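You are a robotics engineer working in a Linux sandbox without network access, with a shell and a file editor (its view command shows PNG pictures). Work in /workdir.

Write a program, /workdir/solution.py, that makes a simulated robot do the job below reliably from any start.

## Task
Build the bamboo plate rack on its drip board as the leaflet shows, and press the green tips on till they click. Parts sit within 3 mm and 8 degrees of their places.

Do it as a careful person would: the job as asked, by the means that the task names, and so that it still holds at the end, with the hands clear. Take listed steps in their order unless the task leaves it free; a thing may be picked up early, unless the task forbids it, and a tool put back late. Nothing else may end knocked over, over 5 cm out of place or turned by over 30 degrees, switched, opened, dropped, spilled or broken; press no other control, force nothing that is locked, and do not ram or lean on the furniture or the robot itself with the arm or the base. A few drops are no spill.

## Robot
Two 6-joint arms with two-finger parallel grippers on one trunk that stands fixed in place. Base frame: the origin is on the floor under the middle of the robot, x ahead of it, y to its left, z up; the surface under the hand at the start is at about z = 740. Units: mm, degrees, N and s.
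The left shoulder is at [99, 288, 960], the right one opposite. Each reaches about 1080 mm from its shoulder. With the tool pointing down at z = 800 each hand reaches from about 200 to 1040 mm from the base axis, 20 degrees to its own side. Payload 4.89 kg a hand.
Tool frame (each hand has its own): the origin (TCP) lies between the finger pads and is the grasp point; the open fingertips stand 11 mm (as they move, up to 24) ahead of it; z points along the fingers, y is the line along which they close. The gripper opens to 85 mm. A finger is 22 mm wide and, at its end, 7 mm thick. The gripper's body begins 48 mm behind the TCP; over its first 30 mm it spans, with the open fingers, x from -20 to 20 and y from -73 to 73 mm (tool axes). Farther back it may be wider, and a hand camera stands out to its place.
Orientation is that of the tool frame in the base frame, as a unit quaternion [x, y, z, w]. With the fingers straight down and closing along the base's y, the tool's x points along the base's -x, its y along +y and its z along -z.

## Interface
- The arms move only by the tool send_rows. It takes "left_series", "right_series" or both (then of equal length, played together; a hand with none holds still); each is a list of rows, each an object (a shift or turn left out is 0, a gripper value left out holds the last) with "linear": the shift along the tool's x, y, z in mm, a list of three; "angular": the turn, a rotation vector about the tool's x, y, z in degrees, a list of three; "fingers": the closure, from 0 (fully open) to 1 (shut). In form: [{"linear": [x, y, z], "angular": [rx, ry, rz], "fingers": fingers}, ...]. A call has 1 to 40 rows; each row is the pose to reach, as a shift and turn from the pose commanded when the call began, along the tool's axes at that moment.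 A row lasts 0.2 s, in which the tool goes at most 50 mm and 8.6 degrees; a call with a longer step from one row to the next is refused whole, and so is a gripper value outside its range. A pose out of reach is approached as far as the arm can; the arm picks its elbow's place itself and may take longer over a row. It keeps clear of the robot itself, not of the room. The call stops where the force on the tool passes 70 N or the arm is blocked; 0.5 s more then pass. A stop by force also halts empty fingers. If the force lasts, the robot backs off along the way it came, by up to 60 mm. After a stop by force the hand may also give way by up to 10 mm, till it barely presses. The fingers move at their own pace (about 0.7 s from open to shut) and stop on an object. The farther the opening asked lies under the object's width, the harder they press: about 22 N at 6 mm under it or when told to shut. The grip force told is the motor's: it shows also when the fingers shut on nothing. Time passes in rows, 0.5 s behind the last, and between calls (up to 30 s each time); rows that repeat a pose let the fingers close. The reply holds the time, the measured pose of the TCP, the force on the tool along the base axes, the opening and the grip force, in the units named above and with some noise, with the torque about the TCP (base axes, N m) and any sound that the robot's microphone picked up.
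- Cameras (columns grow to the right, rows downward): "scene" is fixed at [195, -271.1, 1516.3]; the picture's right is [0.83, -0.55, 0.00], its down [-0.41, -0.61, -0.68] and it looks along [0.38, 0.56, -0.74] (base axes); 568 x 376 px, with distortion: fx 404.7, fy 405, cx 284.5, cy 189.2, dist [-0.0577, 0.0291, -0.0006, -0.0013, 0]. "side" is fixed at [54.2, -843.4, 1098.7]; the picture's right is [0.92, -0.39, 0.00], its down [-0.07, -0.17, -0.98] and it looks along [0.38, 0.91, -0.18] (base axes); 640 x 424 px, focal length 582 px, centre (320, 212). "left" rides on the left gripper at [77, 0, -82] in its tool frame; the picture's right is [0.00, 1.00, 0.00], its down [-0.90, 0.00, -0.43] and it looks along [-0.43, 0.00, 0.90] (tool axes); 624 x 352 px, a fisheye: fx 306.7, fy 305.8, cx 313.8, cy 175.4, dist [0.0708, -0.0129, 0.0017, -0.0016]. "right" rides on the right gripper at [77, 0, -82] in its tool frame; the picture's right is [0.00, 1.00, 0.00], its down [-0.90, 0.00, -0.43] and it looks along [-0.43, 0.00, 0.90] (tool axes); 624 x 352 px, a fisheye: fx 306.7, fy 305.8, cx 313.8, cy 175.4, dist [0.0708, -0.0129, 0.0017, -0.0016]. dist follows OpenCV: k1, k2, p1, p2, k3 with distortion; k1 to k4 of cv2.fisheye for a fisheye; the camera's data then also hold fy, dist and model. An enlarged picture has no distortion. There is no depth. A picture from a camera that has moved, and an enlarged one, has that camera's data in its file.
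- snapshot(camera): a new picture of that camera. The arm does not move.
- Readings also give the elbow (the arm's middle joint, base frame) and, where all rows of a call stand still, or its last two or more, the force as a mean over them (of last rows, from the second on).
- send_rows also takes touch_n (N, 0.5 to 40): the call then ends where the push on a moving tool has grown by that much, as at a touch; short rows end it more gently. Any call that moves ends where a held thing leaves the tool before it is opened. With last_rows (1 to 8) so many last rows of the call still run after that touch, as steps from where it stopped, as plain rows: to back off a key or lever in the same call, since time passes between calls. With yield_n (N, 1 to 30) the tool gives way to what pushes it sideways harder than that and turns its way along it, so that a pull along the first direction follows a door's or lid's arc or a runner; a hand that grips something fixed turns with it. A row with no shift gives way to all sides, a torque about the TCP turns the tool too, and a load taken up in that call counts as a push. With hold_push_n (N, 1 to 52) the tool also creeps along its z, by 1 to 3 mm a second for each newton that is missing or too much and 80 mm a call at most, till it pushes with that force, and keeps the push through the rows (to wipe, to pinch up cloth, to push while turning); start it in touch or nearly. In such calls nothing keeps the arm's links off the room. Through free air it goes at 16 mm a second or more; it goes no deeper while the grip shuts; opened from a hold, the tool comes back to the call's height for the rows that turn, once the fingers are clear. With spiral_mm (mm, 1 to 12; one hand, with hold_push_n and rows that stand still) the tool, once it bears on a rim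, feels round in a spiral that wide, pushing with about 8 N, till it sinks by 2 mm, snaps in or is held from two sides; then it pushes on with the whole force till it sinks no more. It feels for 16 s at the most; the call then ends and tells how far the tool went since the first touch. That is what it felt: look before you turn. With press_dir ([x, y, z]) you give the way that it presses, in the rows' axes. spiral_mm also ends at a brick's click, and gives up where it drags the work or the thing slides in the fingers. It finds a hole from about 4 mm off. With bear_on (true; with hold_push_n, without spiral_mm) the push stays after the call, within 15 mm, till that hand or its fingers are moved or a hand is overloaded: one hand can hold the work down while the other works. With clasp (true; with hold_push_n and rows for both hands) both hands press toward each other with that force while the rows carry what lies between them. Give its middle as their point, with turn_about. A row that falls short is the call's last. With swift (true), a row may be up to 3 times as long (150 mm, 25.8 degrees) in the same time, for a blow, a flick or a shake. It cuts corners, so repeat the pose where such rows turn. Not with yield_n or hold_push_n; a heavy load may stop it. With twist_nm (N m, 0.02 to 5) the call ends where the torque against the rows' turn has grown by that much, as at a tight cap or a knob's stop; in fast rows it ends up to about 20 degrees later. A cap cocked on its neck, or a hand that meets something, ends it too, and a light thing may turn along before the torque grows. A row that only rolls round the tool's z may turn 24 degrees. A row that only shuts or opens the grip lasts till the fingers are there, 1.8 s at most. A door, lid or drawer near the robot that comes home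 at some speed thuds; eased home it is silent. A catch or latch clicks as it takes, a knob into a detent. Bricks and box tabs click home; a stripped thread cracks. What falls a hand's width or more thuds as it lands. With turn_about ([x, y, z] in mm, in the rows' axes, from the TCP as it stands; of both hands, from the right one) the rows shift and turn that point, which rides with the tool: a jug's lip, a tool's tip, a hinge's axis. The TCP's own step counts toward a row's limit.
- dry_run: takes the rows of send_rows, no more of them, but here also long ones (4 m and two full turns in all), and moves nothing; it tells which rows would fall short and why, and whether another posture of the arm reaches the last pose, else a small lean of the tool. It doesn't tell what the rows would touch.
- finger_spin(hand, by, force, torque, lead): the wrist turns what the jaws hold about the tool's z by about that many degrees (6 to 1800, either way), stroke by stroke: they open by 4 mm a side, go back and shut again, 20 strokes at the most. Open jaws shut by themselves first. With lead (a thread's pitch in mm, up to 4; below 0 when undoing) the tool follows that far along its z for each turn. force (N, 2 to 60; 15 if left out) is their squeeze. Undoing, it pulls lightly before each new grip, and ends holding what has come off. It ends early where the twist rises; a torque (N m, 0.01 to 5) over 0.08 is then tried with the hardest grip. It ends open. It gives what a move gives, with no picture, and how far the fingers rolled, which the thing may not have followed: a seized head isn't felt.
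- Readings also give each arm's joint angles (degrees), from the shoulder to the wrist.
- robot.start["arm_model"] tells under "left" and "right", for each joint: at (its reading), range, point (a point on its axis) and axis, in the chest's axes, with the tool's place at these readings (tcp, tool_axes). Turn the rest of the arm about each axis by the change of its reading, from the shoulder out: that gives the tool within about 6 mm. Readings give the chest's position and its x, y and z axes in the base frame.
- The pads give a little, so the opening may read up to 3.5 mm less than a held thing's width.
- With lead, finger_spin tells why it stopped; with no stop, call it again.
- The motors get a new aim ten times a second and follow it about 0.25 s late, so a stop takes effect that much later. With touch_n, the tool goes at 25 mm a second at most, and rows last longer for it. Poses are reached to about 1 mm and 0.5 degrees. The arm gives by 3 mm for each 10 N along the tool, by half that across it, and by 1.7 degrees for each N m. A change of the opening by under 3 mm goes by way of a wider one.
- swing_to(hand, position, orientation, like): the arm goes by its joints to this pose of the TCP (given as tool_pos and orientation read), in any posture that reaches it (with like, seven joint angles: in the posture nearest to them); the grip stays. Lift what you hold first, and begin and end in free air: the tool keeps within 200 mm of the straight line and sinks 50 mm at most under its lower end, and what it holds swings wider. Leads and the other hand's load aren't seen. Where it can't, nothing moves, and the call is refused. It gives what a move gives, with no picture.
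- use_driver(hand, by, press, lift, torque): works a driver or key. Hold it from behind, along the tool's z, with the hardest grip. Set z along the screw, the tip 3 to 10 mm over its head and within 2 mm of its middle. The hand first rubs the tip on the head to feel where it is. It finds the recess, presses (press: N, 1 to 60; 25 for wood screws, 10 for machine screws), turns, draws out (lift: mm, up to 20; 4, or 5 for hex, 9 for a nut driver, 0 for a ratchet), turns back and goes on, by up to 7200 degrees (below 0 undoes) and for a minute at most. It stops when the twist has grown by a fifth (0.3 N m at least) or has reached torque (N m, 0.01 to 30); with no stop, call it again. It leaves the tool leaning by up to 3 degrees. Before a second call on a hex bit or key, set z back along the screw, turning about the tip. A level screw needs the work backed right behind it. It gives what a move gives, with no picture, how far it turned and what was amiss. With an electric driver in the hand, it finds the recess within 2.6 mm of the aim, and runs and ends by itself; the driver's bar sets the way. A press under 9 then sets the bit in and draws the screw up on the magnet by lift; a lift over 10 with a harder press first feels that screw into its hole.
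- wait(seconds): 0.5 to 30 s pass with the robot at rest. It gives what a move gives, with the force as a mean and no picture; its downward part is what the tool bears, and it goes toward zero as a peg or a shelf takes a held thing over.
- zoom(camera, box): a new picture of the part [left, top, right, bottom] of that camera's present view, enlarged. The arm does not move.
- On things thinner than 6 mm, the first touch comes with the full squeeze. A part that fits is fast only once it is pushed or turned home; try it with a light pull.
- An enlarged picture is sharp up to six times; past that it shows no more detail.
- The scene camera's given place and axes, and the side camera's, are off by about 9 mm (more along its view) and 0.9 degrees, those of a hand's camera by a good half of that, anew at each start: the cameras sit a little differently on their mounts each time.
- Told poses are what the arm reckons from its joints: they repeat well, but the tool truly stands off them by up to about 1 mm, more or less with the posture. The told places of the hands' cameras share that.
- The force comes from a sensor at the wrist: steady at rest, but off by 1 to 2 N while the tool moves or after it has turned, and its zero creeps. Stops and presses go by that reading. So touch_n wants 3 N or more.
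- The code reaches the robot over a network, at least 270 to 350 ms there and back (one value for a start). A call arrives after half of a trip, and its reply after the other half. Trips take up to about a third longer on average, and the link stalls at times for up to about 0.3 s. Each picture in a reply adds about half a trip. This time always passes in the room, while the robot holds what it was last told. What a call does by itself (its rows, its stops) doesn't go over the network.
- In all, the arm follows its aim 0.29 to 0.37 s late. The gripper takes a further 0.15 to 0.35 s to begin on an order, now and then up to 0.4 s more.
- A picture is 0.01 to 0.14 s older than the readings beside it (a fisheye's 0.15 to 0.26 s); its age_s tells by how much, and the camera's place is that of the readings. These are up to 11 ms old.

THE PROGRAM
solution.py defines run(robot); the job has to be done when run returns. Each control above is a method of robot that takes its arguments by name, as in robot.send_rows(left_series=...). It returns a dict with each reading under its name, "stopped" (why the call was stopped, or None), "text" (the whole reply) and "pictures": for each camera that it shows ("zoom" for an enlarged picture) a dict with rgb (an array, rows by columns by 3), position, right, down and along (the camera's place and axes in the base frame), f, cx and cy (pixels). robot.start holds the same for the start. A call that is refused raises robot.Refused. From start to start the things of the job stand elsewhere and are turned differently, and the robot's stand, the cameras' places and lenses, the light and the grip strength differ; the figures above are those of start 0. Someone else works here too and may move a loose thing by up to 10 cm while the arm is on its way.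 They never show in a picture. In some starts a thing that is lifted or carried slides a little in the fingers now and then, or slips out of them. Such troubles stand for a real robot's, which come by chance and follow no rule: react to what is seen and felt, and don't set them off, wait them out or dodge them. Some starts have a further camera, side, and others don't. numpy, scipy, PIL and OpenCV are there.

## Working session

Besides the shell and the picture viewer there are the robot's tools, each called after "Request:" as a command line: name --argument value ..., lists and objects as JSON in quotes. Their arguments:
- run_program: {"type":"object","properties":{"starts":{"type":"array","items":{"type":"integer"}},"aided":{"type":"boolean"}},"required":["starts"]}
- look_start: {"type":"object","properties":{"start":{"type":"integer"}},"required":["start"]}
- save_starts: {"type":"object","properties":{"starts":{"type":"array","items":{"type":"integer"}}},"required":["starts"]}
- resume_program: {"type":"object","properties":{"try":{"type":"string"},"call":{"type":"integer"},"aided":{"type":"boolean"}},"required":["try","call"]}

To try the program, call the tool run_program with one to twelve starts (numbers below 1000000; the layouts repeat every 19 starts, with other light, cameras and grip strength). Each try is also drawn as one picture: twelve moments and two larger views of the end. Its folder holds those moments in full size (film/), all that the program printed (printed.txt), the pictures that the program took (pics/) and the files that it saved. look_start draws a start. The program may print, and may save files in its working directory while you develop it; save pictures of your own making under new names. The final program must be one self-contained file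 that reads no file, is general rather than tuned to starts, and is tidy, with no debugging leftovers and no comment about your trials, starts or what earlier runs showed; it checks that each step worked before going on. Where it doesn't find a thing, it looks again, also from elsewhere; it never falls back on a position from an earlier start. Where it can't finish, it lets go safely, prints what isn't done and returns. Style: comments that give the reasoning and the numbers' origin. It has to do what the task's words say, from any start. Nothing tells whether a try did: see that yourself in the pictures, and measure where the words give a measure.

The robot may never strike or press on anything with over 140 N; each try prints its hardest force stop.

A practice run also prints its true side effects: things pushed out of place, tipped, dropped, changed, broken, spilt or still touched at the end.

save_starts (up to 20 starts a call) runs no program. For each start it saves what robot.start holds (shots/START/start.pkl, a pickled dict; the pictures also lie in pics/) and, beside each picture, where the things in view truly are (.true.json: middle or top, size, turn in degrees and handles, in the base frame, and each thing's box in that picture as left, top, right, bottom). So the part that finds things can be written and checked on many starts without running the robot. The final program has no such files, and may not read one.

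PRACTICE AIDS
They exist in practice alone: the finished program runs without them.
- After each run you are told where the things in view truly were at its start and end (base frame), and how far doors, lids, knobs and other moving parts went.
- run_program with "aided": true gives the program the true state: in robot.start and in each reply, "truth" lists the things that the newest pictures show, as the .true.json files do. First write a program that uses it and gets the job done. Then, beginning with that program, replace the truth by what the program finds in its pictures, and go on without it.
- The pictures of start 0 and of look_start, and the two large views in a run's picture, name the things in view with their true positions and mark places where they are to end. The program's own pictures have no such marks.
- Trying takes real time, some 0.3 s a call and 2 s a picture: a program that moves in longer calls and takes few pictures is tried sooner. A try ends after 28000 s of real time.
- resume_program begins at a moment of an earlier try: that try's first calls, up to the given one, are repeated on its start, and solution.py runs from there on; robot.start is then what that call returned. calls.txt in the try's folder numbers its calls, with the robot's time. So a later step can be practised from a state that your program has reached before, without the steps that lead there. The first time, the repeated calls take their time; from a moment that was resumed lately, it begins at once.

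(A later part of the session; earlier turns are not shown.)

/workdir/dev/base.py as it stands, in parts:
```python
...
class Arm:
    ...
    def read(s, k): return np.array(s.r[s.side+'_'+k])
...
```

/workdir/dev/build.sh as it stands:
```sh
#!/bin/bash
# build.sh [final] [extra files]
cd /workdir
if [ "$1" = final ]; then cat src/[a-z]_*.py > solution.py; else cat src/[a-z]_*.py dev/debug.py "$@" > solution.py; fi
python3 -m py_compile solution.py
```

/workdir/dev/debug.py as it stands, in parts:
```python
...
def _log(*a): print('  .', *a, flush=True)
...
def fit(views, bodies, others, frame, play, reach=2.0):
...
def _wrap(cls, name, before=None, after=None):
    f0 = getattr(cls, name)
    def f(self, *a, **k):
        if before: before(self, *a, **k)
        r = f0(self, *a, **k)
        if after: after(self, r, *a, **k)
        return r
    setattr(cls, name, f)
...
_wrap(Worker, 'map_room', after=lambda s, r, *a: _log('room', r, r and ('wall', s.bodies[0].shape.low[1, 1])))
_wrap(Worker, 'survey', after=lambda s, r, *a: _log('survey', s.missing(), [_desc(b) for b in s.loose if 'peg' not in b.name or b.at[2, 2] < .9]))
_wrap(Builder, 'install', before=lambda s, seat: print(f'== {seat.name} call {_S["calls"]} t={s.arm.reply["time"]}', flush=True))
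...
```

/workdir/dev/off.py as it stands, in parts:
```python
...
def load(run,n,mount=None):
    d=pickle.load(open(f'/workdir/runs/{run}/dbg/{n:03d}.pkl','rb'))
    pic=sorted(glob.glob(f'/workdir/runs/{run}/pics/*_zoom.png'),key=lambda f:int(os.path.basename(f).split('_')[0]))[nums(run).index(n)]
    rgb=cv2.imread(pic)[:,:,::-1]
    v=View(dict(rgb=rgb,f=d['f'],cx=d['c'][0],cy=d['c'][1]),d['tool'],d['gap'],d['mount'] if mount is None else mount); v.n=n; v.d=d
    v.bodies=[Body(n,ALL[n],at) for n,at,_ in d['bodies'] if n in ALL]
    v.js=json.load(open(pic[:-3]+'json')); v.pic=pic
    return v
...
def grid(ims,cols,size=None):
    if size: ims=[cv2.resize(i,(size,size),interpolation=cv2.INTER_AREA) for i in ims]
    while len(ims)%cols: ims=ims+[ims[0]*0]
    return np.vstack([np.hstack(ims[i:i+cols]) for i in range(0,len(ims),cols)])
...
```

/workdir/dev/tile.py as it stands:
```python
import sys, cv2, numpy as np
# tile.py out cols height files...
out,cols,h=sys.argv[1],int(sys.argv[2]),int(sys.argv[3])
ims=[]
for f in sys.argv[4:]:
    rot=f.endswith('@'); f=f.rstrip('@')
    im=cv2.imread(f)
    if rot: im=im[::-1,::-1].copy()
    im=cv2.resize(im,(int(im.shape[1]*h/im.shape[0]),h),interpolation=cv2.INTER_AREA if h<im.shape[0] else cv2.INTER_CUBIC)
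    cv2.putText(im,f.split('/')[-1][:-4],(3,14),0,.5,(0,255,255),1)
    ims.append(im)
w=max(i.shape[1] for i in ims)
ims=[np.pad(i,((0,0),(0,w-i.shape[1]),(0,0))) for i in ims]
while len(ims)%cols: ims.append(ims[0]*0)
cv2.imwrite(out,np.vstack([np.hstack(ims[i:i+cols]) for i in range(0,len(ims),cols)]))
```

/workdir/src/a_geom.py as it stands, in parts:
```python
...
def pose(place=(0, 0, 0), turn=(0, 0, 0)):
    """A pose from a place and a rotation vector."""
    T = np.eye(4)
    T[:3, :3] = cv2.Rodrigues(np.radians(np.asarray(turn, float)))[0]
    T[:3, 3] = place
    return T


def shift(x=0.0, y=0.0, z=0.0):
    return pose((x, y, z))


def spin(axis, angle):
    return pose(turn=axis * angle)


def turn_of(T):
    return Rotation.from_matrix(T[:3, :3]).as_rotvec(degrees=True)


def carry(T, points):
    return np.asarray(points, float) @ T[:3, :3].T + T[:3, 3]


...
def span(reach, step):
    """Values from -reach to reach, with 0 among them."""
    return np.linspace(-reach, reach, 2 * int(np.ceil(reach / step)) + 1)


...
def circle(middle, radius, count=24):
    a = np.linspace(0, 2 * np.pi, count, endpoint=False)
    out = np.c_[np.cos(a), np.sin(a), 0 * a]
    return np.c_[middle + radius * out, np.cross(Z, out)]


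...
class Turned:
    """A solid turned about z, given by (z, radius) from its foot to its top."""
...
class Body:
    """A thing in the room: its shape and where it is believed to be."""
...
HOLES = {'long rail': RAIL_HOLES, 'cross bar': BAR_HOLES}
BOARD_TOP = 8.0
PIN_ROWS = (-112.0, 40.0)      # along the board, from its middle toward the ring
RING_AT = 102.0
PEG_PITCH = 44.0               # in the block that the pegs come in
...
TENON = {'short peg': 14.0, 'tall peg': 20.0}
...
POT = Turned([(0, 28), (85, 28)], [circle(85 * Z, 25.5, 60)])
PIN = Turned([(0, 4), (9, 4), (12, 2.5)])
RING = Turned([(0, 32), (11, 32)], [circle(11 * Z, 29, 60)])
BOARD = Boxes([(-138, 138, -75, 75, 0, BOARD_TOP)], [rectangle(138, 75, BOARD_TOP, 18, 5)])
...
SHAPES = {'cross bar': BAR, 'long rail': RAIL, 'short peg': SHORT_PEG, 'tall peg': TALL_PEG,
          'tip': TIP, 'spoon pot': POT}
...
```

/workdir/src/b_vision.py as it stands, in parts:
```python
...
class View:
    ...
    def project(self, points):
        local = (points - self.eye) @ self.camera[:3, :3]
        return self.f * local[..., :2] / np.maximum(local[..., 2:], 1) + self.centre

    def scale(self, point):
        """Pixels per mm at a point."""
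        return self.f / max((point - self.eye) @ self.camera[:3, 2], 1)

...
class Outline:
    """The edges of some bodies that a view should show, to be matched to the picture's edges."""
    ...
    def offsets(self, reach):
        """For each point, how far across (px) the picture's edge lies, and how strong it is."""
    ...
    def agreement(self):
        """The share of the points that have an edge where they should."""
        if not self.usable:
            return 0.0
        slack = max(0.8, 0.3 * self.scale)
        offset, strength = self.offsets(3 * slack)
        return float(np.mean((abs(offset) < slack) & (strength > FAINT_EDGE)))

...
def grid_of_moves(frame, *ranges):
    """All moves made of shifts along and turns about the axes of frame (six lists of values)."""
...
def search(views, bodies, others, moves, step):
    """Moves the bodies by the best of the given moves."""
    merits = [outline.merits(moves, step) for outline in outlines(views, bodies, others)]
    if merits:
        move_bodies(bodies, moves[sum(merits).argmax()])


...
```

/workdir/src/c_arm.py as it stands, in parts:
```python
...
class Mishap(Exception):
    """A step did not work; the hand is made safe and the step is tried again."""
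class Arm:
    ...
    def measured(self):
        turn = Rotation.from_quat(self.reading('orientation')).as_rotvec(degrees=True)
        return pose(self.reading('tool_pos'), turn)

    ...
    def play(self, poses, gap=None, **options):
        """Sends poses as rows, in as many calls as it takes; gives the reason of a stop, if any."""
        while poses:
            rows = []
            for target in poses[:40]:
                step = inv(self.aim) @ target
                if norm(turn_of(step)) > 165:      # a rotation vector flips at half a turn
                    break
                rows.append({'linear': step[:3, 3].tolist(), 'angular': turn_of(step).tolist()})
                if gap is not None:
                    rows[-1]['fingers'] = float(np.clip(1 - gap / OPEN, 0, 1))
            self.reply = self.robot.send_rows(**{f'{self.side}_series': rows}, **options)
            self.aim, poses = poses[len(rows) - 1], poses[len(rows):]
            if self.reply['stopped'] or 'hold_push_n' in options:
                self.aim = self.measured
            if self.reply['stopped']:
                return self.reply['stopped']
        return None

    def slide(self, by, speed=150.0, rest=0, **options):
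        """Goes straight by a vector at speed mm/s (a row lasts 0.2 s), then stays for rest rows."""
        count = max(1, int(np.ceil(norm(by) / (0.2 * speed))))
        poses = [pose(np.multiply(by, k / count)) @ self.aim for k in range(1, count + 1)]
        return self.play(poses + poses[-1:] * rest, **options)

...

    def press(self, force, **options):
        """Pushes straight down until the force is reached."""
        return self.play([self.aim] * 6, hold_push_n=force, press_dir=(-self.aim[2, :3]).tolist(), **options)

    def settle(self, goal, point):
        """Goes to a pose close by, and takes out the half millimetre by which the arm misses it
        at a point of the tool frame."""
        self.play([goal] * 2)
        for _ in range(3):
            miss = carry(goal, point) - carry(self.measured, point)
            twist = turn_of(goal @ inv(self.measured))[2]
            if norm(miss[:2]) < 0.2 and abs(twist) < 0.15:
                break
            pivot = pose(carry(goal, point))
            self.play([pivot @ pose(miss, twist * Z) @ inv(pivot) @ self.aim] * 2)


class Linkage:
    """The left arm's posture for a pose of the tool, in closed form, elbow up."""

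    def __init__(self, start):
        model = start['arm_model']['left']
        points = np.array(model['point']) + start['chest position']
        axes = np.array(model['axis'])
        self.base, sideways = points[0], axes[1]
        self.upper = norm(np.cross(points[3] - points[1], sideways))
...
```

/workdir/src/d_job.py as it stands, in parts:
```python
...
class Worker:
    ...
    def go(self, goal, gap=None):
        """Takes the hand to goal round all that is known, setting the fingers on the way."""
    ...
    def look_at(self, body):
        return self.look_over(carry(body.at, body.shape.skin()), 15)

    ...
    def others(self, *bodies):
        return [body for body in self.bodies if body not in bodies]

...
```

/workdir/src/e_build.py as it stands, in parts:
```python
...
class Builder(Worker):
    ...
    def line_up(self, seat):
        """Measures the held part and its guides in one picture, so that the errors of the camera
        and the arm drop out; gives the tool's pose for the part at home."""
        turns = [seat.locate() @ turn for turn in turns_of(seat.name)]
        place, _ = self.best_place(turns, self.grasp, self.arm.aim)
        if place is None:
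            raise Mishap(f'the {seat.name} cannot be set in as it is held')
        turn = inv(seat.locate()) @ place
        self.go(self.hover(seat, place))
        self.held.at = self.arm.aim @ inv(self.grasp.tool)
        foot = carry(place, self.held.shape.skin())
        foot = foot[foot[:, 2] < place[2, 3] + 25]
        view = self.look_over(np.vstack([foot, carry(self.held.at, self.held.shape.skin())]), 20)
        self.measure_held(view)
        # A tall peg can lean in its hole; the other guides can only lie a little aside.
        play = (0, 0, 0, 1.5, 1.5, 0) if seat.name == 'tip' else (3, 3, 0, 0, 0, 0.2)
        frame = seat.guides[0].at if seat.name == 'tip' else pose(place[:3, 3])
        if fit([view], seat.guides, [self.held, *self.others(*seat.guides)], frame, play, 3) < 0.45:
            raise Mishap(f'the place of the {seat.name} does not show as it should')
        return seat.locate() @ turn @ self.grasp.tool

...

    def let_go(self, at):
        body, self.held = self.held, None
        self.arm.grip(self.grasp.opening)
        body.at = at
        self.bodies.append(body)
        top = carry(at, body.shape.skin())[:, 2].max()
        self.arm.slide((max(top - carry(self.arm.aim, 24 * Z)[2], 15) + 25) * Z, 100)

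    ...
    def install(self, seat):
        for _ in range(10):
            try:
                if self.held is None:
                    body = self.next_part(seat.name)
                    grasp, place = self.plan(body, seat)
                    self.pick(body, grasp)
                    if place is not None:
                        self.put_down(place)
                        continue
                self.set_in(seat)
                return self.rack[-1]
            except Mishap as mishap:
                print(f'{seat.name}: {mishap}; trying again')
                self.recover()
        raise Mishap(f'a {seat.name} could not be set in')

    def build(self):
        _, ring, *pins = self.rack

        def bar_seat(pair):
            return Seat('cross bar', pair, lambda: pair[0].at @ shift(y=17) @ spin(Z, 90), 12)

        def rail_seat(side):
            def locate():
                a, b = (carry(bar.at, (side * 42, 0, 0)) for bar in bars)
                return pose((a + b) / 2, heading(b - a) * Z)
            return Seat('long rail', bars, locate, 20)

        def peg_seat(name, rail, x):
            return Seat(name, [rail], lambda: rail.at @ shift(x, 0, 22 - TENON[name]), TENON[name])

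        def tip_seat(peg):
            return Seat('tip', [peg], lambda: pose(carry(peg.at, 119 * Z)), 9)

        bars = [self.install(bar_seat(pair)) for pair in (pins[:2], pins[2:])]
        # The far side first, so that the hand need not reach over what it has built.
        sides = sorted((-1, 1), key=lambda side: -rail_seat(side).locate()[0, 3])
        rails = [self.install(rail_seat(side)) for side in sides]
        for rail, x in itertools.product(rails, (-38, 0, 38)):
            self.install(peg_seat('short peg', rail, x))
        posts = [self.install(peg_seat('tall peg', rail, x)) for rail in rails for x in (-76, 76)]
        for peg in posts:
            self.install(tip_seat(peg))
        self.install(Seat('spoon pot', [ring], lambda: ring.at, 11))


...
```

```bash
cd /workdir && cat > dev/ed.py <<'E'
def sub(path, pairs):
    s=open(path).read()
    for a,b in pairs:
        assert a in s, (path,a)
        s=s.replace(a,b)
    open(path,'w').write(s)
def cut(path,a,b,new):
    s=open(path).read(); i=s.index(a); j=s.index(b,i) if b else len(s)
    open(path,'w').write(s[:i]+new+s[j:])
E
python3 - <<'E'
exec(open('dev/ed.py').read())
sub('src/a_geom.py',[("BOARD_TOP = 8.0","BOARD_TOP = 10.0"),("(-112.0, 40.0)","(-112.4, 39.6)"),("RING_AT = 102.0","RING_AT = 101.5"),
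("PIN = Turned([(0, 4), (9, 4), (12, 2.5)])","PIN = Turned([(0, 4), (8, 4), (9.5, 2.8)])"),
("RING = Turned([(0, 32), (11, 32)], [circle(11 * Z, 29, 60)])","RING = Turned([(0, 32), (9.5, 32)], [circle(9.5 * Z, 29, 60)])")])
cut('src/c_arm.py',"    def press(","class Linkage",'''    def settle(self, goal, point):
        """Brings a point of the tool frame to within 0.3 mm of where the pose goal has it.

        The joints stick on moves of under a millimetre, so each try takes a short run-up.
        """
        pivot, asked = pose(carry(goal, point)), goal
        for _ in range(5):
            self.play([pivot @ pose(k * np.array([1.5, 1.5, 1]), 0.7 * k * Z) @ inv(pivot) @ asked
                       for k in (2, 2, 1, 0, 0)])
            miss = carry(goal, point) - carry(self.measured, point)
            twist = turn_of(goal @ inv(self.measured))[2]
            if norm(miss[:2]) < 0.3 and abs(twist) < 0.15:
                break
            asked = pivot @ pose(0.7 * miss, 0.8 * twist * Z) @ inv(pivot) @ asked


''')
sub('src/c_arm.py',[("""            if self.reply['stopped'] or 'hold_push_n' in options:
                self.aim = self.measured
            if self.reply['stopped']:
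""","""            if self.reply['stopped']:
                self.aim = self.measured
""")])
cut('src/e_build.py',"        # A tall peg can lean","    def let_go(",'''        self.track_rack(view, place)
        if seat.guides[0].name in SHAPES and min(self.refit(view, guide) for guide in seat.guides) < 0.45:
            raise Mishap(f'the place of the {seat.name} does not show as it should')
        return seat.locate() @ turn @ self.grasp.tool

    def track_rack(self, view, near):
        """The board lies loose, so all that is built on it may have slid a little."""
        frame, others = pose(near[:3, 3]), self.others(*self.rack)
        if Outline(view, self.rack, others).agreement() < 0.45:
            moves = grid_of_moves(frame, span(8, 1), span(8, 1), [0], [0], [0], span(3, 0.5))
            search([view], self.rack, others, moves, 1)
        if fit([view], self.rack, others, frame, (3, 3, 0, 0, 0, 0.3), 1.5) < 0.4:
            raise Mishap('the rack is not where it was')

    def refit(self, view, body):
        """Fits a built-in part within its play: a peg can lean, the others can lie a little aside."""
        play = (0, 0, 0, 1.5, 1.5, 0) if body.name in TENON else (1, 1, 0, 0, 0, 0.1)
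        return fit([view], [body], self.others(body), body.at, play, 3 if body.name in TENON else 1.5)

    def set_in(self, seat):
        arm, body = self.arm, self.held
        home = self.line_up(seat)
        above = shift(z=seat.depth + 3) @ home
        self.go(shift(z=8) @ above)
        for x, y in ((0, 0), (0, 0), (0.5, 0), (-0.5, 0), (0, 0.5), (0, -0.5)):
            arm.settle(shift(x, y) @ above, inv(self.grasp.tool)[:3, 3])
            arm.slide(-(seat.depth + 10) * Z, 10, touch_n=8)
            if seat.name == 'tip':
                arm.slide(-20 * Z, 6, touch_n=25)
            short = arm.measured[2, 3] - home[2, 3]
            print(f'  . short {short:.1f}')
            if short < 2:
                break
            arm.slide((above[2, 3] - arm.aim[2, 3]) * Z)
        else:
            raise Mishap(f'the {seat.name} stopped {short:.0f} mm short of home')
        self.let_go(seat.locate())
        self.rack.append(body)
        view = self.look_at(body)
        self.track_rack(view, body.at)
        self.refit(view, body)

''')
sub('src/e_build.py',[("spin(Z, 90), 12)","spin(Z, 90), 10)"),("lambda: ring.at, 11","lambda: ring.at, 10"),("range(10):","range(4):")])
sub('src/d_job.py',[("return [body for body in self.bodies if body not in bodies]","return [body for body in [*self.bodies, self.held] if body and body not in bodies]")])
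sub('dev/debug.py',[("_wrap(Worker, 'survey', after=lambda s, r, *a: _log(","_wrap(Worker, 'survey', after=lambda s, r, *a: len(s.rack) == 6 and _log(")])
E
dev/build.sh dev/x.py
```

```text
(no output)
```

Request:
run_program --starts '[28,16]' --aided true

```text
start 28: the program ran to its end; ended at 920 s after 420 calls; force stops 0; side effects: none; picture: runs/013_start28/film.png
truly, at the start (base frame, mm): drip board middle [713.0, 246.0, 750.0], turned -93.0 degrees; cross bar middle [695.0, 472.0, 750.0], turned -48.0 degrees; long rail middle [426.0, 436.0, 751.0], turned 74.0 degrees; cross bar middle [580.0, 466.0, 750.0], turned -83.0 degrees; long rail middle [557.0, 282.0, 751.0], turned -99.0 degrees; short peg middle [541.0, 66.0, 790.0], turned -103.0 degrees; short peg middle [531.0, 23.0, 790.0], turned -103.0 degrees; short peg middle [584.0, 56.0, 790.0], turned -103.0 degrees; short peg middle [574.0, 14.0, 790.0], turned -103.0 degrees; short peg middle [626.0, 47.0, 790.0], turned -103.0 degrees; short peg middle [617.0, 4.0, 790.0], turned -103.0 degrees; tall peg middle [669.0, 37.0, 808.0], turned -103.0 degrees; tall peg middle [659.0, -6.0, 808.0], turned -103.0 degrees; tall peg middle [712.0, 27.0, 808.0], turned -103.0 degrees; tall peg middle [702.0, -16.0, 808.0], turned -103.0 degrees; spoon pot middle [400.0, 175.0, 783.0], turned 165.0 degrees
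truly, at the end (base frame, mm): drip board middle [713.0, 246.0, 750.0], turned -93.0 degrees; cross bar middle [711.0, 206.0, 761.0], turned -2.0 degrees; long rail middle [756.0, 281.0, 762.0], turned 87.0 degrees; cross bar middle [718.0, 358.0, 761.0], turned -2.0 degrees; long rail middle [672.0, 284.0, 762.0], turned -93.0 degrees; short peg middle [756.0, 281.0, 799.0], turned -108.0 degrees; short peg middle [757.0, 319.0, 799.0], turned -107.0 degrees; short peg middle [674.0, 322.0, 799.0], turned -107.0 degrees; short peg middle [754.0, 242.0, 799.0], turned -107.0 degrees; short peg middle [670.0, 246.0, 799.0], turned -107.0 degrees; short peg middle [672.0, 284.0, 799.0], turned -137.0 degrees; tall peg middle [752.0, 204.0, 817.0], turned -109.0 degrees; tall peg middle [759.0, 356.0, 817.0], turned -107.0 degrees; tall peg middle [669.0, 208.0, 817.0], turned -108.0 degrees; tall peg middle [675.0, 360.0, 817.0], turned -109.0 degrees; spoon pot middle [709.0, 146.0, 793.0], turned 117.0 degrees
 real 1359s cpu 180s

start 16: the program ran to its end; ended at 962 s after 438 calls; force stops 0; side effects: none; picture: runs/013_start16/film.png
truly, at the start (base frame, mm): drip board middle [752.0, 210.0, 750.0], turned -88.0 degrees; cross bar middle [743.0, 388.0, 750.0], turned -2.0 degrees; long rail middle [477.0, 269.0, 751.0], turned 42.0 degrees; cross bar middle [753.0, 451.0, 750.0], turned -16.0 degrees; long rail middle [632.0, 228.0, 751.0], turned -90.0 degrees; short peg middle [662.0, 23.0, 790.0], turned -92.0 degrees; short peg middle [660.0, -21.0, 790.0], turned -92.0 degrees; short peg middle [706.0, 21.0, 790.0], turned -92.0 degrees; short peg middle [704.0, -23.0, 790.0], turned -92.0 degrees; short peg middle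 [750.0, 20.0, 790.0], turned -92.0 degrees; short peg middle [748.0, -24.0, 790.0], turned -92.0 degrees; tall peg middle [794.0, 18.0, 808.0], turned -92.0 degrees; tall peg middle [792.0, -26.0, 808.0], turned -92.0 degrees; tall peg middle [838.0, 17.0, 808.0], turned -92.0 degrees; tall peg middle [836.0, -27.0, 808.0], turned -92.0 degrees; spoon pot middle [596.0, 402.0, 783.0], turned -118.0 degrees
truly, at the end (base frame, mm): drip board middle [752.0, 210.0, 750.0], turned -88.0 degrees; cross bar middle [747.0, 322.0, 761.0], turned 2.0 degrees; long rail middle [792.0, 247.0, 762.0], turned 92.0 degrees; cross bar middle [754.0, 170.0, 761.0], turned 3.0 degrees; long rail middle [709.0, 244.0, 762.0], turned -88.0 degrees; short peg middle [792.0, 247.0, 799.0], turned -88.0 degrees; short peg middle [791.0, 285.0, 799.0], turned -88.0 degrees; short peg middle [707.0, 281.0, 799.0], turned -88.0 degrees; short peg middle [794.0, 209.0, 799.0], turned -88.0 degrees; short peg middle [710.0, 206.0, 799.0], turned -42.0 degrees; short peg middle [709.0, 243.0, 799.0], turned -73.0 degrees; tall peg middle [795.0, 172.0, 817.0], turned -89.0 degrees; tall peg middle [789.0, 323.0, 817.0], turned -90.0 degrees; tall peg middle [712.0, 167.0, 817.0], turned -89.0 degrees; tall peg middle [706.0, 320.0, 817.0], turned -86.0 degrees; spoon pot middle [756.0, 110.0, 793.0], turned -116.0 degrees
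 real 1400s cpu 166s
```

View /workdir/runs/013_start28/film.png

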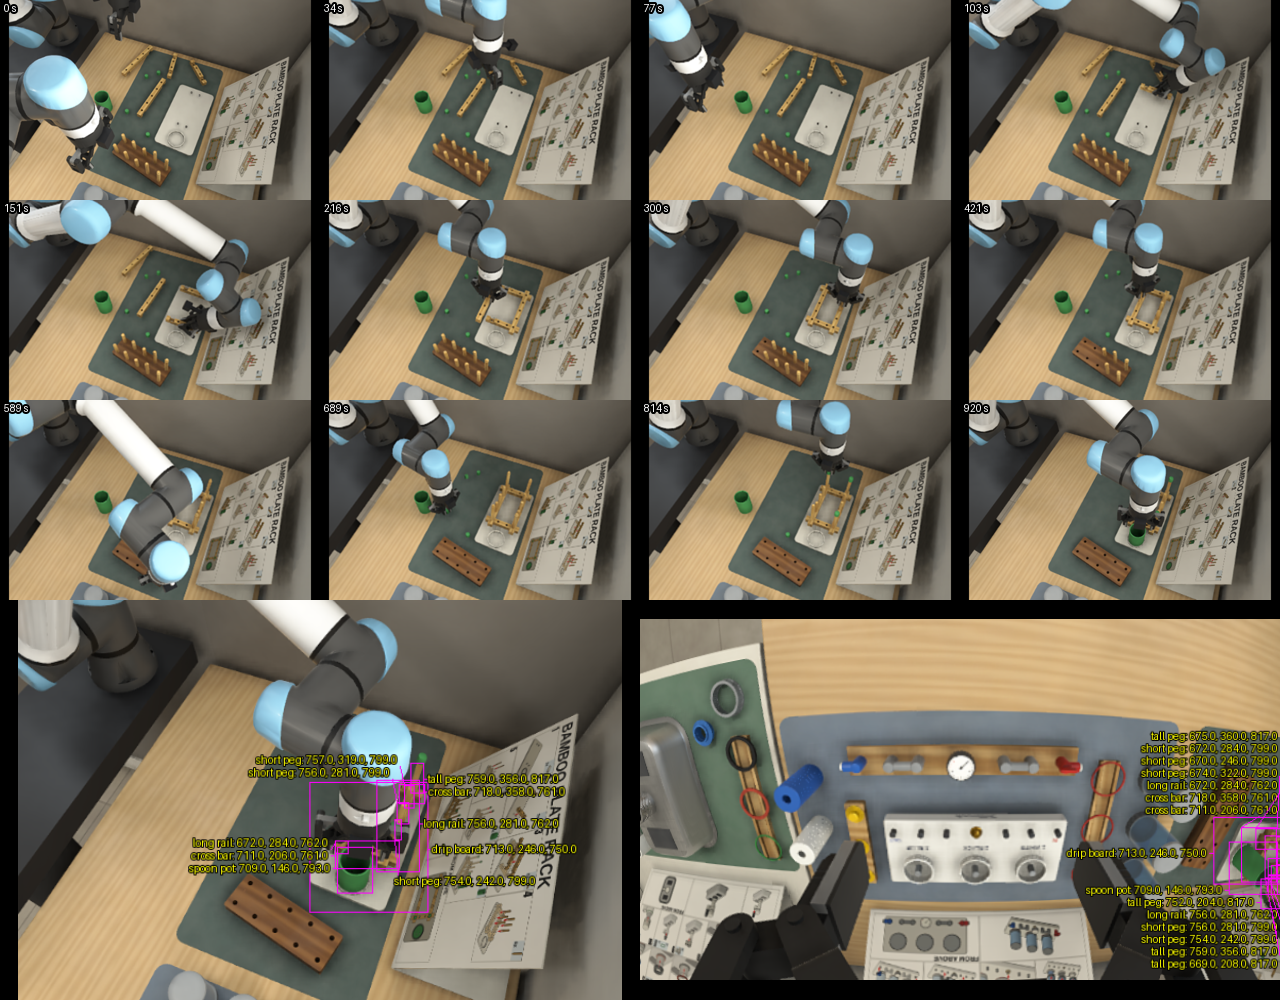

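```bash
cd /workdir; cp -r src dev/src_v1; for r in 013_start28 013_start16; do grep '\. short\|^==\|trying' runs/$r/log.txt | tr '\n' ' ' | sed 's/  \. short//g; s/call //g'; echo; done; awk '/== long rail/{n++} n==1' runs/013_start28/log.txt | cut -c1-200;  awk '/== tip/{n++} n==1' runs/013_start28/log.txt | cut -c1-250; grep -i 'sound\|click\|thud' runs/013*/log.txt | cut -c1-250
```

```text
== cross bar 37 t=76.9  0.9 == cross bar 58 t=117.6  0.4 == long rail 76 t=154.7  1.1 == long rail 96 t=198.5  0.9 == short peg 114 t=232.8  0.3 == short peg 132 t=272.1  0.5 == short peg 150 t=307.9  0.2 == short peg 171 t=351.4  0.3 == short peg 189 t=390.3  13.6  0.7 == short peg 213 t=441.1  0.6 == tall peg 232 t=480.4  -0.7 == tall peg 250 t=524.0  1.0 == tall peg 271 t=569.4  -0.3 == tall peg 292 t=622.0  1.1 == tip 313 t=669.0  0.3 == tip 335 t=723.3  -0.6 == tip 357 t=772.8  -1.8 == tip 378 t=821.8  -0.0 == spoon pot 400 t=873.4  1.4 
== cross bar 43 t=87.0  1.4 == cross bar 61 t=119.1  1.8 == long rail 80 t=156.5  1.3 == long rail 101 t=200.8  10.6  1.0 == short peg 124 t=245.5  0.7 == short peg 145 t=289.2  0.6 == short peg 166 t=330.3  0.5 == short peg 187 t=373.4  0.4 == short peg 208 t=417.2  -0.4 == short peg 229 t=462.0  0.3 == tall peg 250 t=505.4  1.5 == tall peg 267 t=546.2  1.1 == tall peg 287 t=591.5  1.9 == tall peg 308 t=641.4  1.5 == tip 327 t=684.6  -3.9 == tip 346 t=733.0  -1.0 == tip 366 t=782.2  -9.6 == tip 388 t=836.7  -7.6 == spoon pot 410 t=892.6  2.1  1.9 
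== long rail call 76 t=154.7
  . plan long rail(427.3,436.5,739.9|-106.5 t0.0) w18 cost 6 yaw -107 lean [19. -6.] at [ 6.8 -0.  28.7] to seat
  . c77 t162.8 n21  p [426.1, 430.9, 809.2] y-106.68 F [3.9, -2.6, 4.1] gap 38.3 
  . fit v79 long rail(426.7,436.5,739.9|-106.5 t0.0) x1 agree 1.00 moved [0.15 0.06 0.  ] [0.   0.   0.01]
  . c80 t166.1 n1  p [426.4, 430.9, 795.4] y-106.68 F [3.6, -2.4, 3.9] gap 38.3 
  . c81 t168.2 n6 {'touch_n': 5} p [426.0, 431.5, 769.0] y-106.68 F [-0.2, 0.4, -0.2] gap 38.3 
  . c82 t169.9 n1  p [425.8, 431.4, 767.8] y-106.68 F [-0.2, 0.1, -0.5] gap 18.0 
  . c83 t171.5 n3  p [425.7, 431.6, 797.7] y-106.68 F [0.8, 1.0, -1.1] gap 18.0 
  . c84 t176.9 n20  p [788.9, 207.1, 818.3] y-93.54 F [0.3, 0.9, -0.6] gap 18.0 
  . fit v86 long rail(789.2,212.1,790.1|-93.4 t0.2) x1 agree 0.96 moved [-0.24 -0.    0.21] [ 0.02 -0.03 -0.06]
  . in hand moved [-0.24 -0.    0.21] [ 0.02 -0.03 -0.06] foot [-0.25 -0.    0.21]
  . fit v86 board(713.2,246.5,739.9|-92.7 t0.0) x8 agree 0.91 moved [-0.12  0.54  0.  ] [0.   0.   0.22]
  . fit v86 cross bar(718.4,359.0,749.9|-2.7 t0.0) x1 agree 0.99 moved [-0.07  0.27  0.  ] [0.   0.   0.03]
  . fit v86 cross bar(711.0,206.6,749.9|-2.7 t0.0) x1 agree 0.90 moved [-0.22 -0.33  0.  ] [ 0.    0.   -0.02]
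  . home [756.39 275.76 778.08] yaw -92.85 seat long rail(756.6,280.8,749.9|-92.8 t0.0)
  . c87 t182.6 n5  p [756.8, 275.5, 809.4] y-93.13 F [0.4, 0.2, -1.3] gap 18.0 
  . c88 t184.6 n5  p [756.8, 275.8, 801.1] y-92.96 F [-0.9, 0.1, -1.1] gap 18.0 
  . c89 t186.5 n5  p [757.1, 276.0, 801.2] y-92.88 F [-0.6, -0.4, -1.1] gap 18.0 
  . c90 t188.5 n5  p [756.2, 275.5, 801.4] y-92.80 F [0.0, 0.1, -2.1] gap 18.0 
  . c91 t190.5 n5  p [756.2, 275.9, 800.6] y-92.96 F [-0.1, 0.5, -1.6] gap 18.0 
  . c92 t194.1 n15 {'touch_n': 8} p [756.6, 275.6, 779.2] y-92.96 F [-0.7, 0.1, 2.0] gap 18.0 stopped in row 14 (left hand): TOUCH
  . short 1.1
  . c93 t195.6 n1  p [756.6, 275.5, 779.2] y-92.88 F [-0.6, -0.5, 0.7] gap 38.3 
  . c94 t197.2 n3  p [756.0, 275.7, 818.6] y-92.96 F [-0.2, -0.2, 0.0] gap 38.3 
  . fit v96 board(713.2,246.1,739.9|-92.6 t0.0) x9 agree 0.83 moved [-0.08 -0.29  0.  ] [0.   0.   0.13]
  . fit v96 long rail(756.6,280.7,749.9|-92.7 t0.0) x1 agree 0.80 moved [-0.15  0.03  0.  ] [ 0.    0.   -0.07]
== tip call 313 t=669.0
  . plan tip(489.1,186.6,739.9|0.0 t0.0) w17 cost 0 yaw -30 lean [ 0. -0.] at [-0.   0.  26.4] to seat
  . c314 t682.1 n10  p [489.1, 187.1, 806.7] y-30.13 F [-1.3, 0.0, -0.5] gap 30.7 
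  . fit v316 tip(488.7,188.0,739.9|0.0 t0.0) x1 agree 0.88 moved [-0.42  0.11  0.  ] [0.   0.   0.03]
  . c317 t685.4 n1  p [488.2, 188.3, 792.9] y-30.13 F [-1.2, 0.3, -1.2] gap 30.7 
  . c318 t687.5 n6 {'touch_n': 5} p [488.7, 188.4, 766.4] y-30.13 F [0.0, 0.2, 0.1] gap 30.4 
  . c319 t689.2 n1  p [488.7, 188.4, 766.4] y-30.13 F [0.1, 0.2, 0.3] gap 16.5 
  . c320 t690.7 n3  p [488.5, 188.4, 796.1] y-30.13 F [-0.2, -0.5, -0.6] gap 16.5 
  . c321 t694.7 n13  p [760.9, 356.9, 925.4] y-30.13 F [0.2, 0.2, 0.6] gap 16.5 
  . fit v323 tip(762.0,356.3,897.6|-0.0 t0.4) x1 agree 0.74 moved [-1.02  0.15  1.28] [-0.12 -0.47 -0.  ]
  . in hand moved [-1.02  0.15  1.28] [-0.12 -0.47 -0.  ] foot [-1.14  0.18  1.28]
  . fit v323 board(712.7,246.1,739.9|-92.7 t0.0) x20 agree 0.76 moved [-0.41 -0.15  0.  ] [0.   0.   0.35]
  . fit v323 tall peg(759.9,356.4,751.9|-92.8 t0.2) x1 agree 0.74 moved [ 0.  0. -0.] [-0.16  0.1   0.  ]
  . home [759.21 356.59 898.69] yaw -30.0 seat tip(760.2,356.2,870.9|0.0 t0.0)
  . c324 t703.4 n3  p [759.7, 356.2, 918.4] y-30.13 F [0.5, 0.3, -0.3] gap 16.5 
  . c325 t705.4 n5  p [759.8, 356.3, 910.2] y-30.13 F [0.6, 0.6, 0.2] gap 16.5 
  . c326 t707.3 n5  p [759.5, 356.2, 910.2] y-30.16 F [0.5, 0.7, -0.2] gap 16.5 
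  . c327 t709.2 n5  p [759.3, 356.4, 910.3] y-29.66 F [-0.5, -0.1, -0.5] gap 16.5 
  . c328 t711.1 n5  p [759.8, 356.8, 911.4] y-30.27 F [0.5, 0.0, -0.7] gap 16.5 
  . c329 t713.0 n5  p [758.9, 356.8, 911.1] y-29.91 F [0.2, -0.6, -0.2] gap 16.5 
  . c330 t715.8 n10 {'touch_n': 8} p [759.5, 357.0, 899.2] y-29.91 F [1.8, 0.9, 1.4] gap 16.5 heard: snap | stopped in row 10 (left hand): TOUCH
  . c331 t719.2 n17 {'touch_n': 25} p [759.8, 356.8, 899.0] y-29.91 F [0.9, 0.0, 3.0] gap 16.5 stopped in row 13 (left hand): TOUCH
  . short 0.3
  . c332 t720.7 n1  p [758.4, 357.2, 897.9] y-29.91 F [-0.8, -0.2, 0.3] gap 30.7 
  . c333 t722.0 n2  p [758.8, 356.6, 937.8] y-29.91 F [-0.5, -0.6, -0.5] gap 30.7 
  . fit v335 board(713.1,245.7,739.9|-92.3 t0.0) x21 agree 0.88 moved [-0.38 -0.06  0.  ] [0.   0.   0.41]
  . fit v335 tip(759.8,356.1,870.9|0.4 t0.0) x1 agree 0.88 moved [-0.03 -0.03  0.  ] [ 0.  0. -0.]
```

```bash
cd /workdir && for r in 013_start28 013_start16; do sed -n '/== tip/,$p' runs/$r/log.txt | grep "touch_n': [82]\|heard\|short\|fit.*\(tip\|pot\)" | cut -c1-190 | sed 's/stopped in row//'; done; grep -h heard runs/013*/log.txt | sed 's/.*heard/heard/' | cut -c1-14 | sort | uniq -c; python3 dev/tile.py dev/t.png 5 330 $(ls runs/013_start16/dbg/*.jpg | tail -15)
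```

```text
  . fit v316 tip(488.7,188.0,739.9|0.0 t0.0) x1 agree 0.88 moved [-0.42  0.11  0.  ] [0.   0.   0.03]
  . fit v323 tip(762.0,356.3,897.6|-0.0 t0.4) x1 agree 0.74 moved [-1.02  0.15  1.28] [-0.12 -0.47 -0.  ]
  . c330 t715.8 n10 {'touch_n': 8} p [759.5, 357.0, 899.2] y-29.91 F [1.8, 0.9, 1.4] gap 16.5 heard: snap |  10 (left hand): TOUCH
  . c331 t719.2 n17 {'touch_n': 25} p [759.8, 356.8, 899.0] y-29.91 F [0.9, 0.0, 3.0] gap 16.5  13 (left hand): TOUCH
  . short 0.3
  . fit v335 tip(759.8,356.1,870.9|0.4 t0.0) x1 agree 0.88 moved [-0.03 -0.03  0.  ] [ 0.  0. -0.]
  . fit v338 tip(494.9,372.2,739.9|0.0 t0.0) x1 agree 0.79 moved [-0.35  0.1   0.  ] [0.   0.   0.02]
  . fit v345 tip(752.6,203.6,898.0|0.0 t0.6) x1 agree 0.79 moved [-0.85  0.08  1.37] [-0.05 -0.96 -0.01]
  . c352 t765.2 n10 {'touch_n': 8} p [755.6, 203.4, 901.5] y-29.69 F [-0.3, 0.1, 1.3] gap 16.8 heard: snap |  10 (left hand): TOUCH
  . c353 t768.6 n17 {'touch_n': 25} p [756.1, 203.2, 901.0] y-29.69 F [-0.6, 0.4, 2.2] gap 16.8  13 (left hand): TOUCH
  . short -0.6
  . fit v357 tip(753.0,204.1,870.9|0.7 t0.0) x1 agree 0.85 moved [-0.36  0.24  0.  ] [ 0.  0. -0.]
  . fit v360 tip(536.8,409.1,739.9|0.0 t0.0) x1 agree 0.88 moved [ 0.21 -0.02  0.  ] [0.   0.   0.02]
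  . fit v367 tip(673.6,357.5,923.4|-0.2 t1.0) x1 agree 0.79 moved [-1.3   0.06  1.53] [-0.05 -1.06 -0.01]
  . c373 t814.2 n10 {'touch_n': 8} p [676.3, 356.6, 902.4] y-90.00 F [0.5, -0.7, 1.4] gap 16.8 heard: snap |  10 (left hand): TOUCH
  . c374 t817.6 n17 {'touch_n': 25} p [677.0, 357.1, 900.5] y-90.08 F [0.1, 0.2, 0.0] gap 16.5  13 (left hand): TOUCH
  . short -1.8
  . fit v378 tip(675.6,359.8,870.9|0.1 t0.0) x1 agree 0.85 moved [0.01 0.02 0.  ] [ 0.  0. -0.]
  . fit v381 tip(603.4,126.6,739.9|0.0 t0.0) x1 agree 0.86 moved [ 0.31 -0.2   0.  ] [0.   0.   0.03]
  . fit v388 tip(666.8,207.3,899.9|-0.0 t0.6) x1 agree 0.77 moved [-0.52  0.11  0.4 ] [-0.05 -0.08 -0.  ]
  . c395 t865.6 n10 {'touch_n': 8} p [668.6, 208.6, 900.2] y-30.13 F [0.0, -0.6, 2.4] gap 16.8 heard: snap |  9 (left hand): TOUCH
  . c396 t869.1 n17 {'touch_n': 25} p [669.2, 208.2, 899.2] y-30.13 F [0.5, 0.2, 1.8] gap 16.8  13 (left hand): TOUCH
  . short -0.0
  . fit v400 tip(669.2,207.3,870.9|-0.1 t0.0) x1 agree 0.86 moved [0.02 0.02 0.  ] [ 0.  0. -0.]
  . fit v403 spoon pot(401.2,174.4,739.9|0.0 t0.0) x1 agree 0.77 moved [-0.1  0.   0. ] [ 0.    0.   -0.03]
  . fit v410 spoon pot(713.3,114.7,779.7|-47.9 t0.5) x1 agree 0.74 moved [-0.04  0.01 -0.19] [-0.38 -0.66 -0.  ]
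  . c416 t915.0 n10 {'touch_n': 8} p [709.2, 145.9, 822.7] y-77.98 F [0.4, -0.3, 0.7] gap 55.7  9 (left hand): TOUCH
  . short 1.4
  . fit v420 spoon pot(709.0,145.0,749.9|-93.0 t0.0) x1 agree 0.69 moved [0.01 0.09 0.  ] [ 0.  0. -0.]
  . fit v330 tip(462.9,169.9,740.3|0.0 t0.0) x1 agree 0.84 moved [-0.06 -0.22  0.  ] [0.   0.   0.03]
  . fit v337 tip(788.9,324.1,899.2|-0.1 t0.5) x1 agree 0.76 moved [-0.71  0.15  0.74] [0.04 0.32 0.  ]
  . c341 t723.9 n10 {'touch_n': 8} p [789.4, 324.5, 899.9] y-135.08 F [0.1, 0.0, 1.4] gap 16.6 heard: snap |  9 (left hand): TOUCH
  . c342 t728.5 n17 {'touch_n': 25} p [789.5, 324.7, 894.3] y-135.08 F [1.3, 0.6, 1.8] gap 16.3  17 (left hand): TOUCH
  . short -3.9
  . fit v346 tip(788.0,323.5,871.3|-0.2 t0.0) x1 agree 0.85 moved [-0.19 -0.18  0.  ] [ 0.  0. -0.]
  . fit v349 tip(553.0,68.3,740.3|0.0 t0.0) x1 agree 0.86 moved [-0.38 -0.19  0.  ] [0.   0.   0.03]
  . fit v356 tip(793.4,170.2,898.5|-0.1 t0.5) x1 agree 0.76 moved [-0.66  0.11  0.41] [0.   0.28 0.  ]
  . c361 t773.7 n10 {'touch_n': 8} p [795.3, 171.8, 898.6] y-134.97 F [0.2, -0.4, 1.5] gap 16.6 heard: snap |  10 (left hand): TOUCH
  . c362 t777.7 n17 {'touch_n': 25} p [796.9, 171.6, 896.5] y-134.82 F [0.6, 0.7, 0.6] gap 16.6  15 (left hand): TOUCH
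  . short -1.0
  . fit v366 tip(795.4,172.4,871.3|0.1 t0.0) x1 agree 0.86 moved [0.09 0.05 0.  ] [ 0.  0. -0.]
  . fit v369 tip(610.3,82.5,740.3|0.0 t0.0) x1 agree 0.86 moved [-0.14 -0.27  0.  ] [0.   0.   0.03]
  . fit v376 tip(703.6,321.8,901.2|-0.2 t0.4) x1 agree 0.69 moved [-0.1  -0.01  0.39] [-0.04  0.08 -0.  ]
  . fit v376 tip(701.2,319.5,898.3|-0.2 t2.8) x1 agree 0.91 moved [ 1.41 -0.06 -2.17] [0.01 0.41 0.  ]
  . c383 t826.9 n10 {'touch_n': 8} p [705.2, 320.1, 900.9] y-135.33 F [-1.0, 0.0, 1.3] gap 16.6 heard: snap |  10 (left hand): TOUCH
  . c384 t831.3 n17 {'touch_n': 25} p [706.8, 320.5, 893.0] y-135.33 F [-0.3, 0.4, 24.6] gap 16.6 
  . short -9.6
  . fit v388 tip(705.3,320.9,871.3|-0.6 t0.0) x1 agree 0.85 moved [ 0.02 -0.02  0.  ] [ 0.  0. -0.]
  . fit v391 tip(823.3,-75.6,740.3|0.1 t0.0) x1 agree 0.83 moved [-0.08  0.18  0.  ] [0.   0.   0.05]
  . fit v398 tip(711.0,167.6,900.0|0.3 t0.2) x1 agree 0.71 moved [-0.69  0.1   0.21] [ 0.01  0.2  -0.01]
  . c405 t883.2 n10 {'touch_n': 8} p [713.1, 173.2, 899.6] y-104.93 F [0.0, 0.1, 1.0] gap 16.6 heard: snap |  10 (left hand): TOUCH
  . c406 t887.6 n17 {'touch_n': 25} p [714.2, 171.9, 891.2] y-104.86 F [-1.3, 0.5, 24.5] gap 16.6 
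  . short -7.6
  . fit v410 tip(713.0,166.3,871.3|-1.1 t0.0) x1 agree 0.87 moved [0.01 0.01 0.  ] [ 0.  0. -0.]
  . fit v413 spoon pot(595.9,402.8,740.3|0.1 t0.0) x1 agree 0.66 moved [0.09 0.14 0.  ] [0.   0.   0.05]
  . fit v420 spoon pot(757.7,78.2,780.5|1.0 t0.1) x1 agree 0.72 moved [ 0.33  0.16 -0.45] [ 0.25 -0.05  0.04]
  . c427 t942.8 n10 {'touch_n': 8} p [756.1, 109.5, 822.4] y-87.97 F [-0.5, -0.3, 1.3] gap 55.7  9 (left hand): TOUCH
  . short 2.1
  . c434 t956.7 n10 {'touch_n': 8} p [756.5, 109.8, 822.2] y-87.40 F [0.1, -0.2, 0.5] gap 55.7  9 (left hand): TOUCH
  . short 1.9
  . fit v438 spoon pot(756.7,110.2,750.3|-87.6 t0.0) x1 agree 0.47 moved [-0.02 -0.03  0.  ] [ 0.  0. -0.]
      8 heard: snap | 
```

View /workdir/dev/t.png

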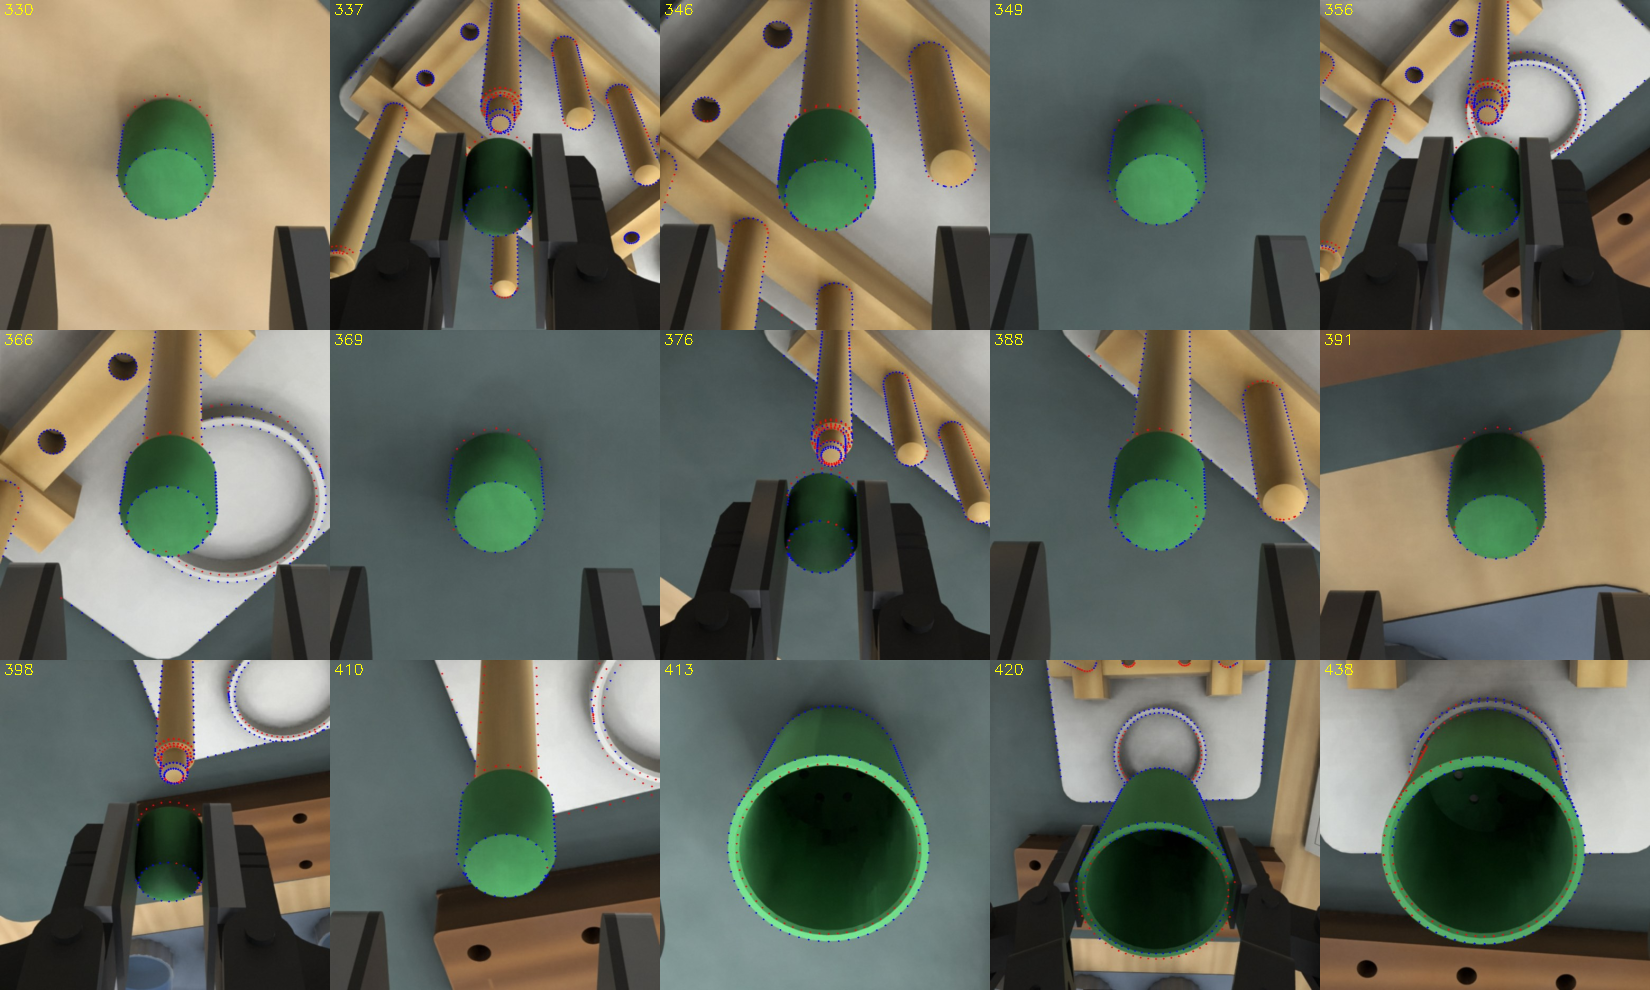

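```bash
cd /workdir
cat > dev/t5.py <<'E'
exec(open('dev/off.py').read())
from scipy.optimize import minimize
def soft(v,b,oth=()):
    o=Outline(v,[b],oth)
    if not o.usable: return 0
    off,st=o.offsets(max(2.5,o.scale)); return np.mean(np.exp(-(off/o.scale/.25)**2)*(st>2))
def near(v,name):
    c=np.array([312,312]); return min((b for b in v.bodies if b.name==name),key=lambda b:norm(v.project(carry(b.at,b.shape.bounds[1][2]*Z))-c))
def opt(name,make,x0,views,play,step=.4):
    VB=[(v,near(v,name)) for v in views]
    def f(x):
        s=0
        for v,b0 in VB:
            b=Body(name,make(x),b0.at.copy()); fit([v],[b],[],b.at,play,1.0); s+=soft(v,b)
        return -s/len(VB)
    x=np.array(x0,float); best=f(x); print(name,'start',best)
    for st in (2*step,step,step/2):
        for i in range(len(x)):
            for sg in (1,-1):
                while True:
                    y=x.copy(); y[i]+=sg*st; r=f(y)
                    if r<best-1e-3: x,best=y,r
                    else: break
    print(name,x,best,flush=True)
A='013_start16';B='013_start28'
opt('tip',lambda x:Turned([(0,x[4]),(x[5],x[0]),(x[1],x[0]),(x[2],x[3])]),(8.5,15,18,7,7.7,1.2),[load(A,n) for n in (330,349,391)]+[load(B,n) for n in (316,338,381)],(2,2,0,0,0,0))
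opt('ring',lambda x:Turned([(0,x[0]),(x[1],x[0])],[circle(x[1]*Z,x[2],60)]),(32.5,9.5,29.3),[load(A,n) for n in (28,420,366)]+[load(B,n) for n in (25,410)],(2,2,0,0,0,0))
opt('spoon pot',lambda x:Turned([(0,x[3]),(x[1],x[0])],[circle(x[1]*Z,x[2],60)]),(28,85,25.5,28),[load(A,n) for n in (413,)]+[load(B,n) for n in (403,)],(2,2,0,0,0,0))
ims=[]
for run,n,name in ((A,337,'tall peg'),(A,253,'tall peg'),(B,235,'tall peg'),(A,127,'short peg'),(A,366,'ring'),(A,420,'ring')):
    v=load(run,n); b=near(v,name); P=carry(b.at,(b.shape.bounds[1][2]-5)*Z); k=(16 if 'peg' in name else 6)
    c=v.project(P); s=k/v.scale(P); M=np.array([[s,0,250-c[0]*s],[0,s,250-c[1]*s]])
    im=cv2.warpAffine(cv2.imread(v.pic),M,(500,500),flags=cv2.INTER_CUBIC)
    fit([v],[b],[],b.at,(2,2,0,0,0,0),1.5)
    for p in Outline(v,[b]).pixels: cv2.circle(im,tuple(np.round(M@[*p,1]).astype(int)),1,(255,0,0),-1)
    ims.append(im)
cv2.imwrite('dev/t.png',grid(ims,3))
E
python3 dev/t5.py
```

```text
tip start -0.7627890129155362
tip [ 8.5 13.8 17.4  7.   7.7  1. ] -0.9257225071701721Traceback (most recent call last):
  File "/workdir/dev/t5.py", line 27, in <module>
    opt('ring',lambda x:Turned([(0,x[0]),(x[1],x[0])],[circle(x[1]*Z,x[2],60)]),(32.5,9.5,29.3),[load(A,n) for n in (28,420,366)]+[load(B,n) for n in (25,410)],(2,2,0,0,0,0))
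    ~~~^^^^^^^^^^^^^^^^^^^^^^^^^^^^^^^^^^^^^^^^^^^^^^^^^^^^^^^^^^^^^^^^^^^^^^^^^^^^^^^^^^^^^^^^^^^^^^^^^^^^^^^^^^^^^^^^^^^^^^^^^^^^^^^^^^^^^^^^^^^^^^^^^^^^^^^^^^^^^^^^^^^^^^^
  File "/workdir/dev/t5.py", line 10, in opt
    VB=[(v,near(v,name)) for v in views]
           ~~~~^^^^^^^^
  File "/workdir/dev/t5.py", line 8, in near
    c=np.array([312,312]); return min((b for b in v.bodies if b.name==name),key=lambda b:norm(v.project(carry(b.at,b.shape.bounds[1][2]*Z))-c))
                                  ~~~^^^^^^^^^^^^^^^^^^^^^^^^^^^^^^^^^^^^^^^^^^^^^^^^^^^^^^^^^^^^^^^^^^^^^^^^^^^^^^^^^^^^^^^^^^^^^^^^^^^^^^^^^^
ValueError: min() iterable argument is empty
```

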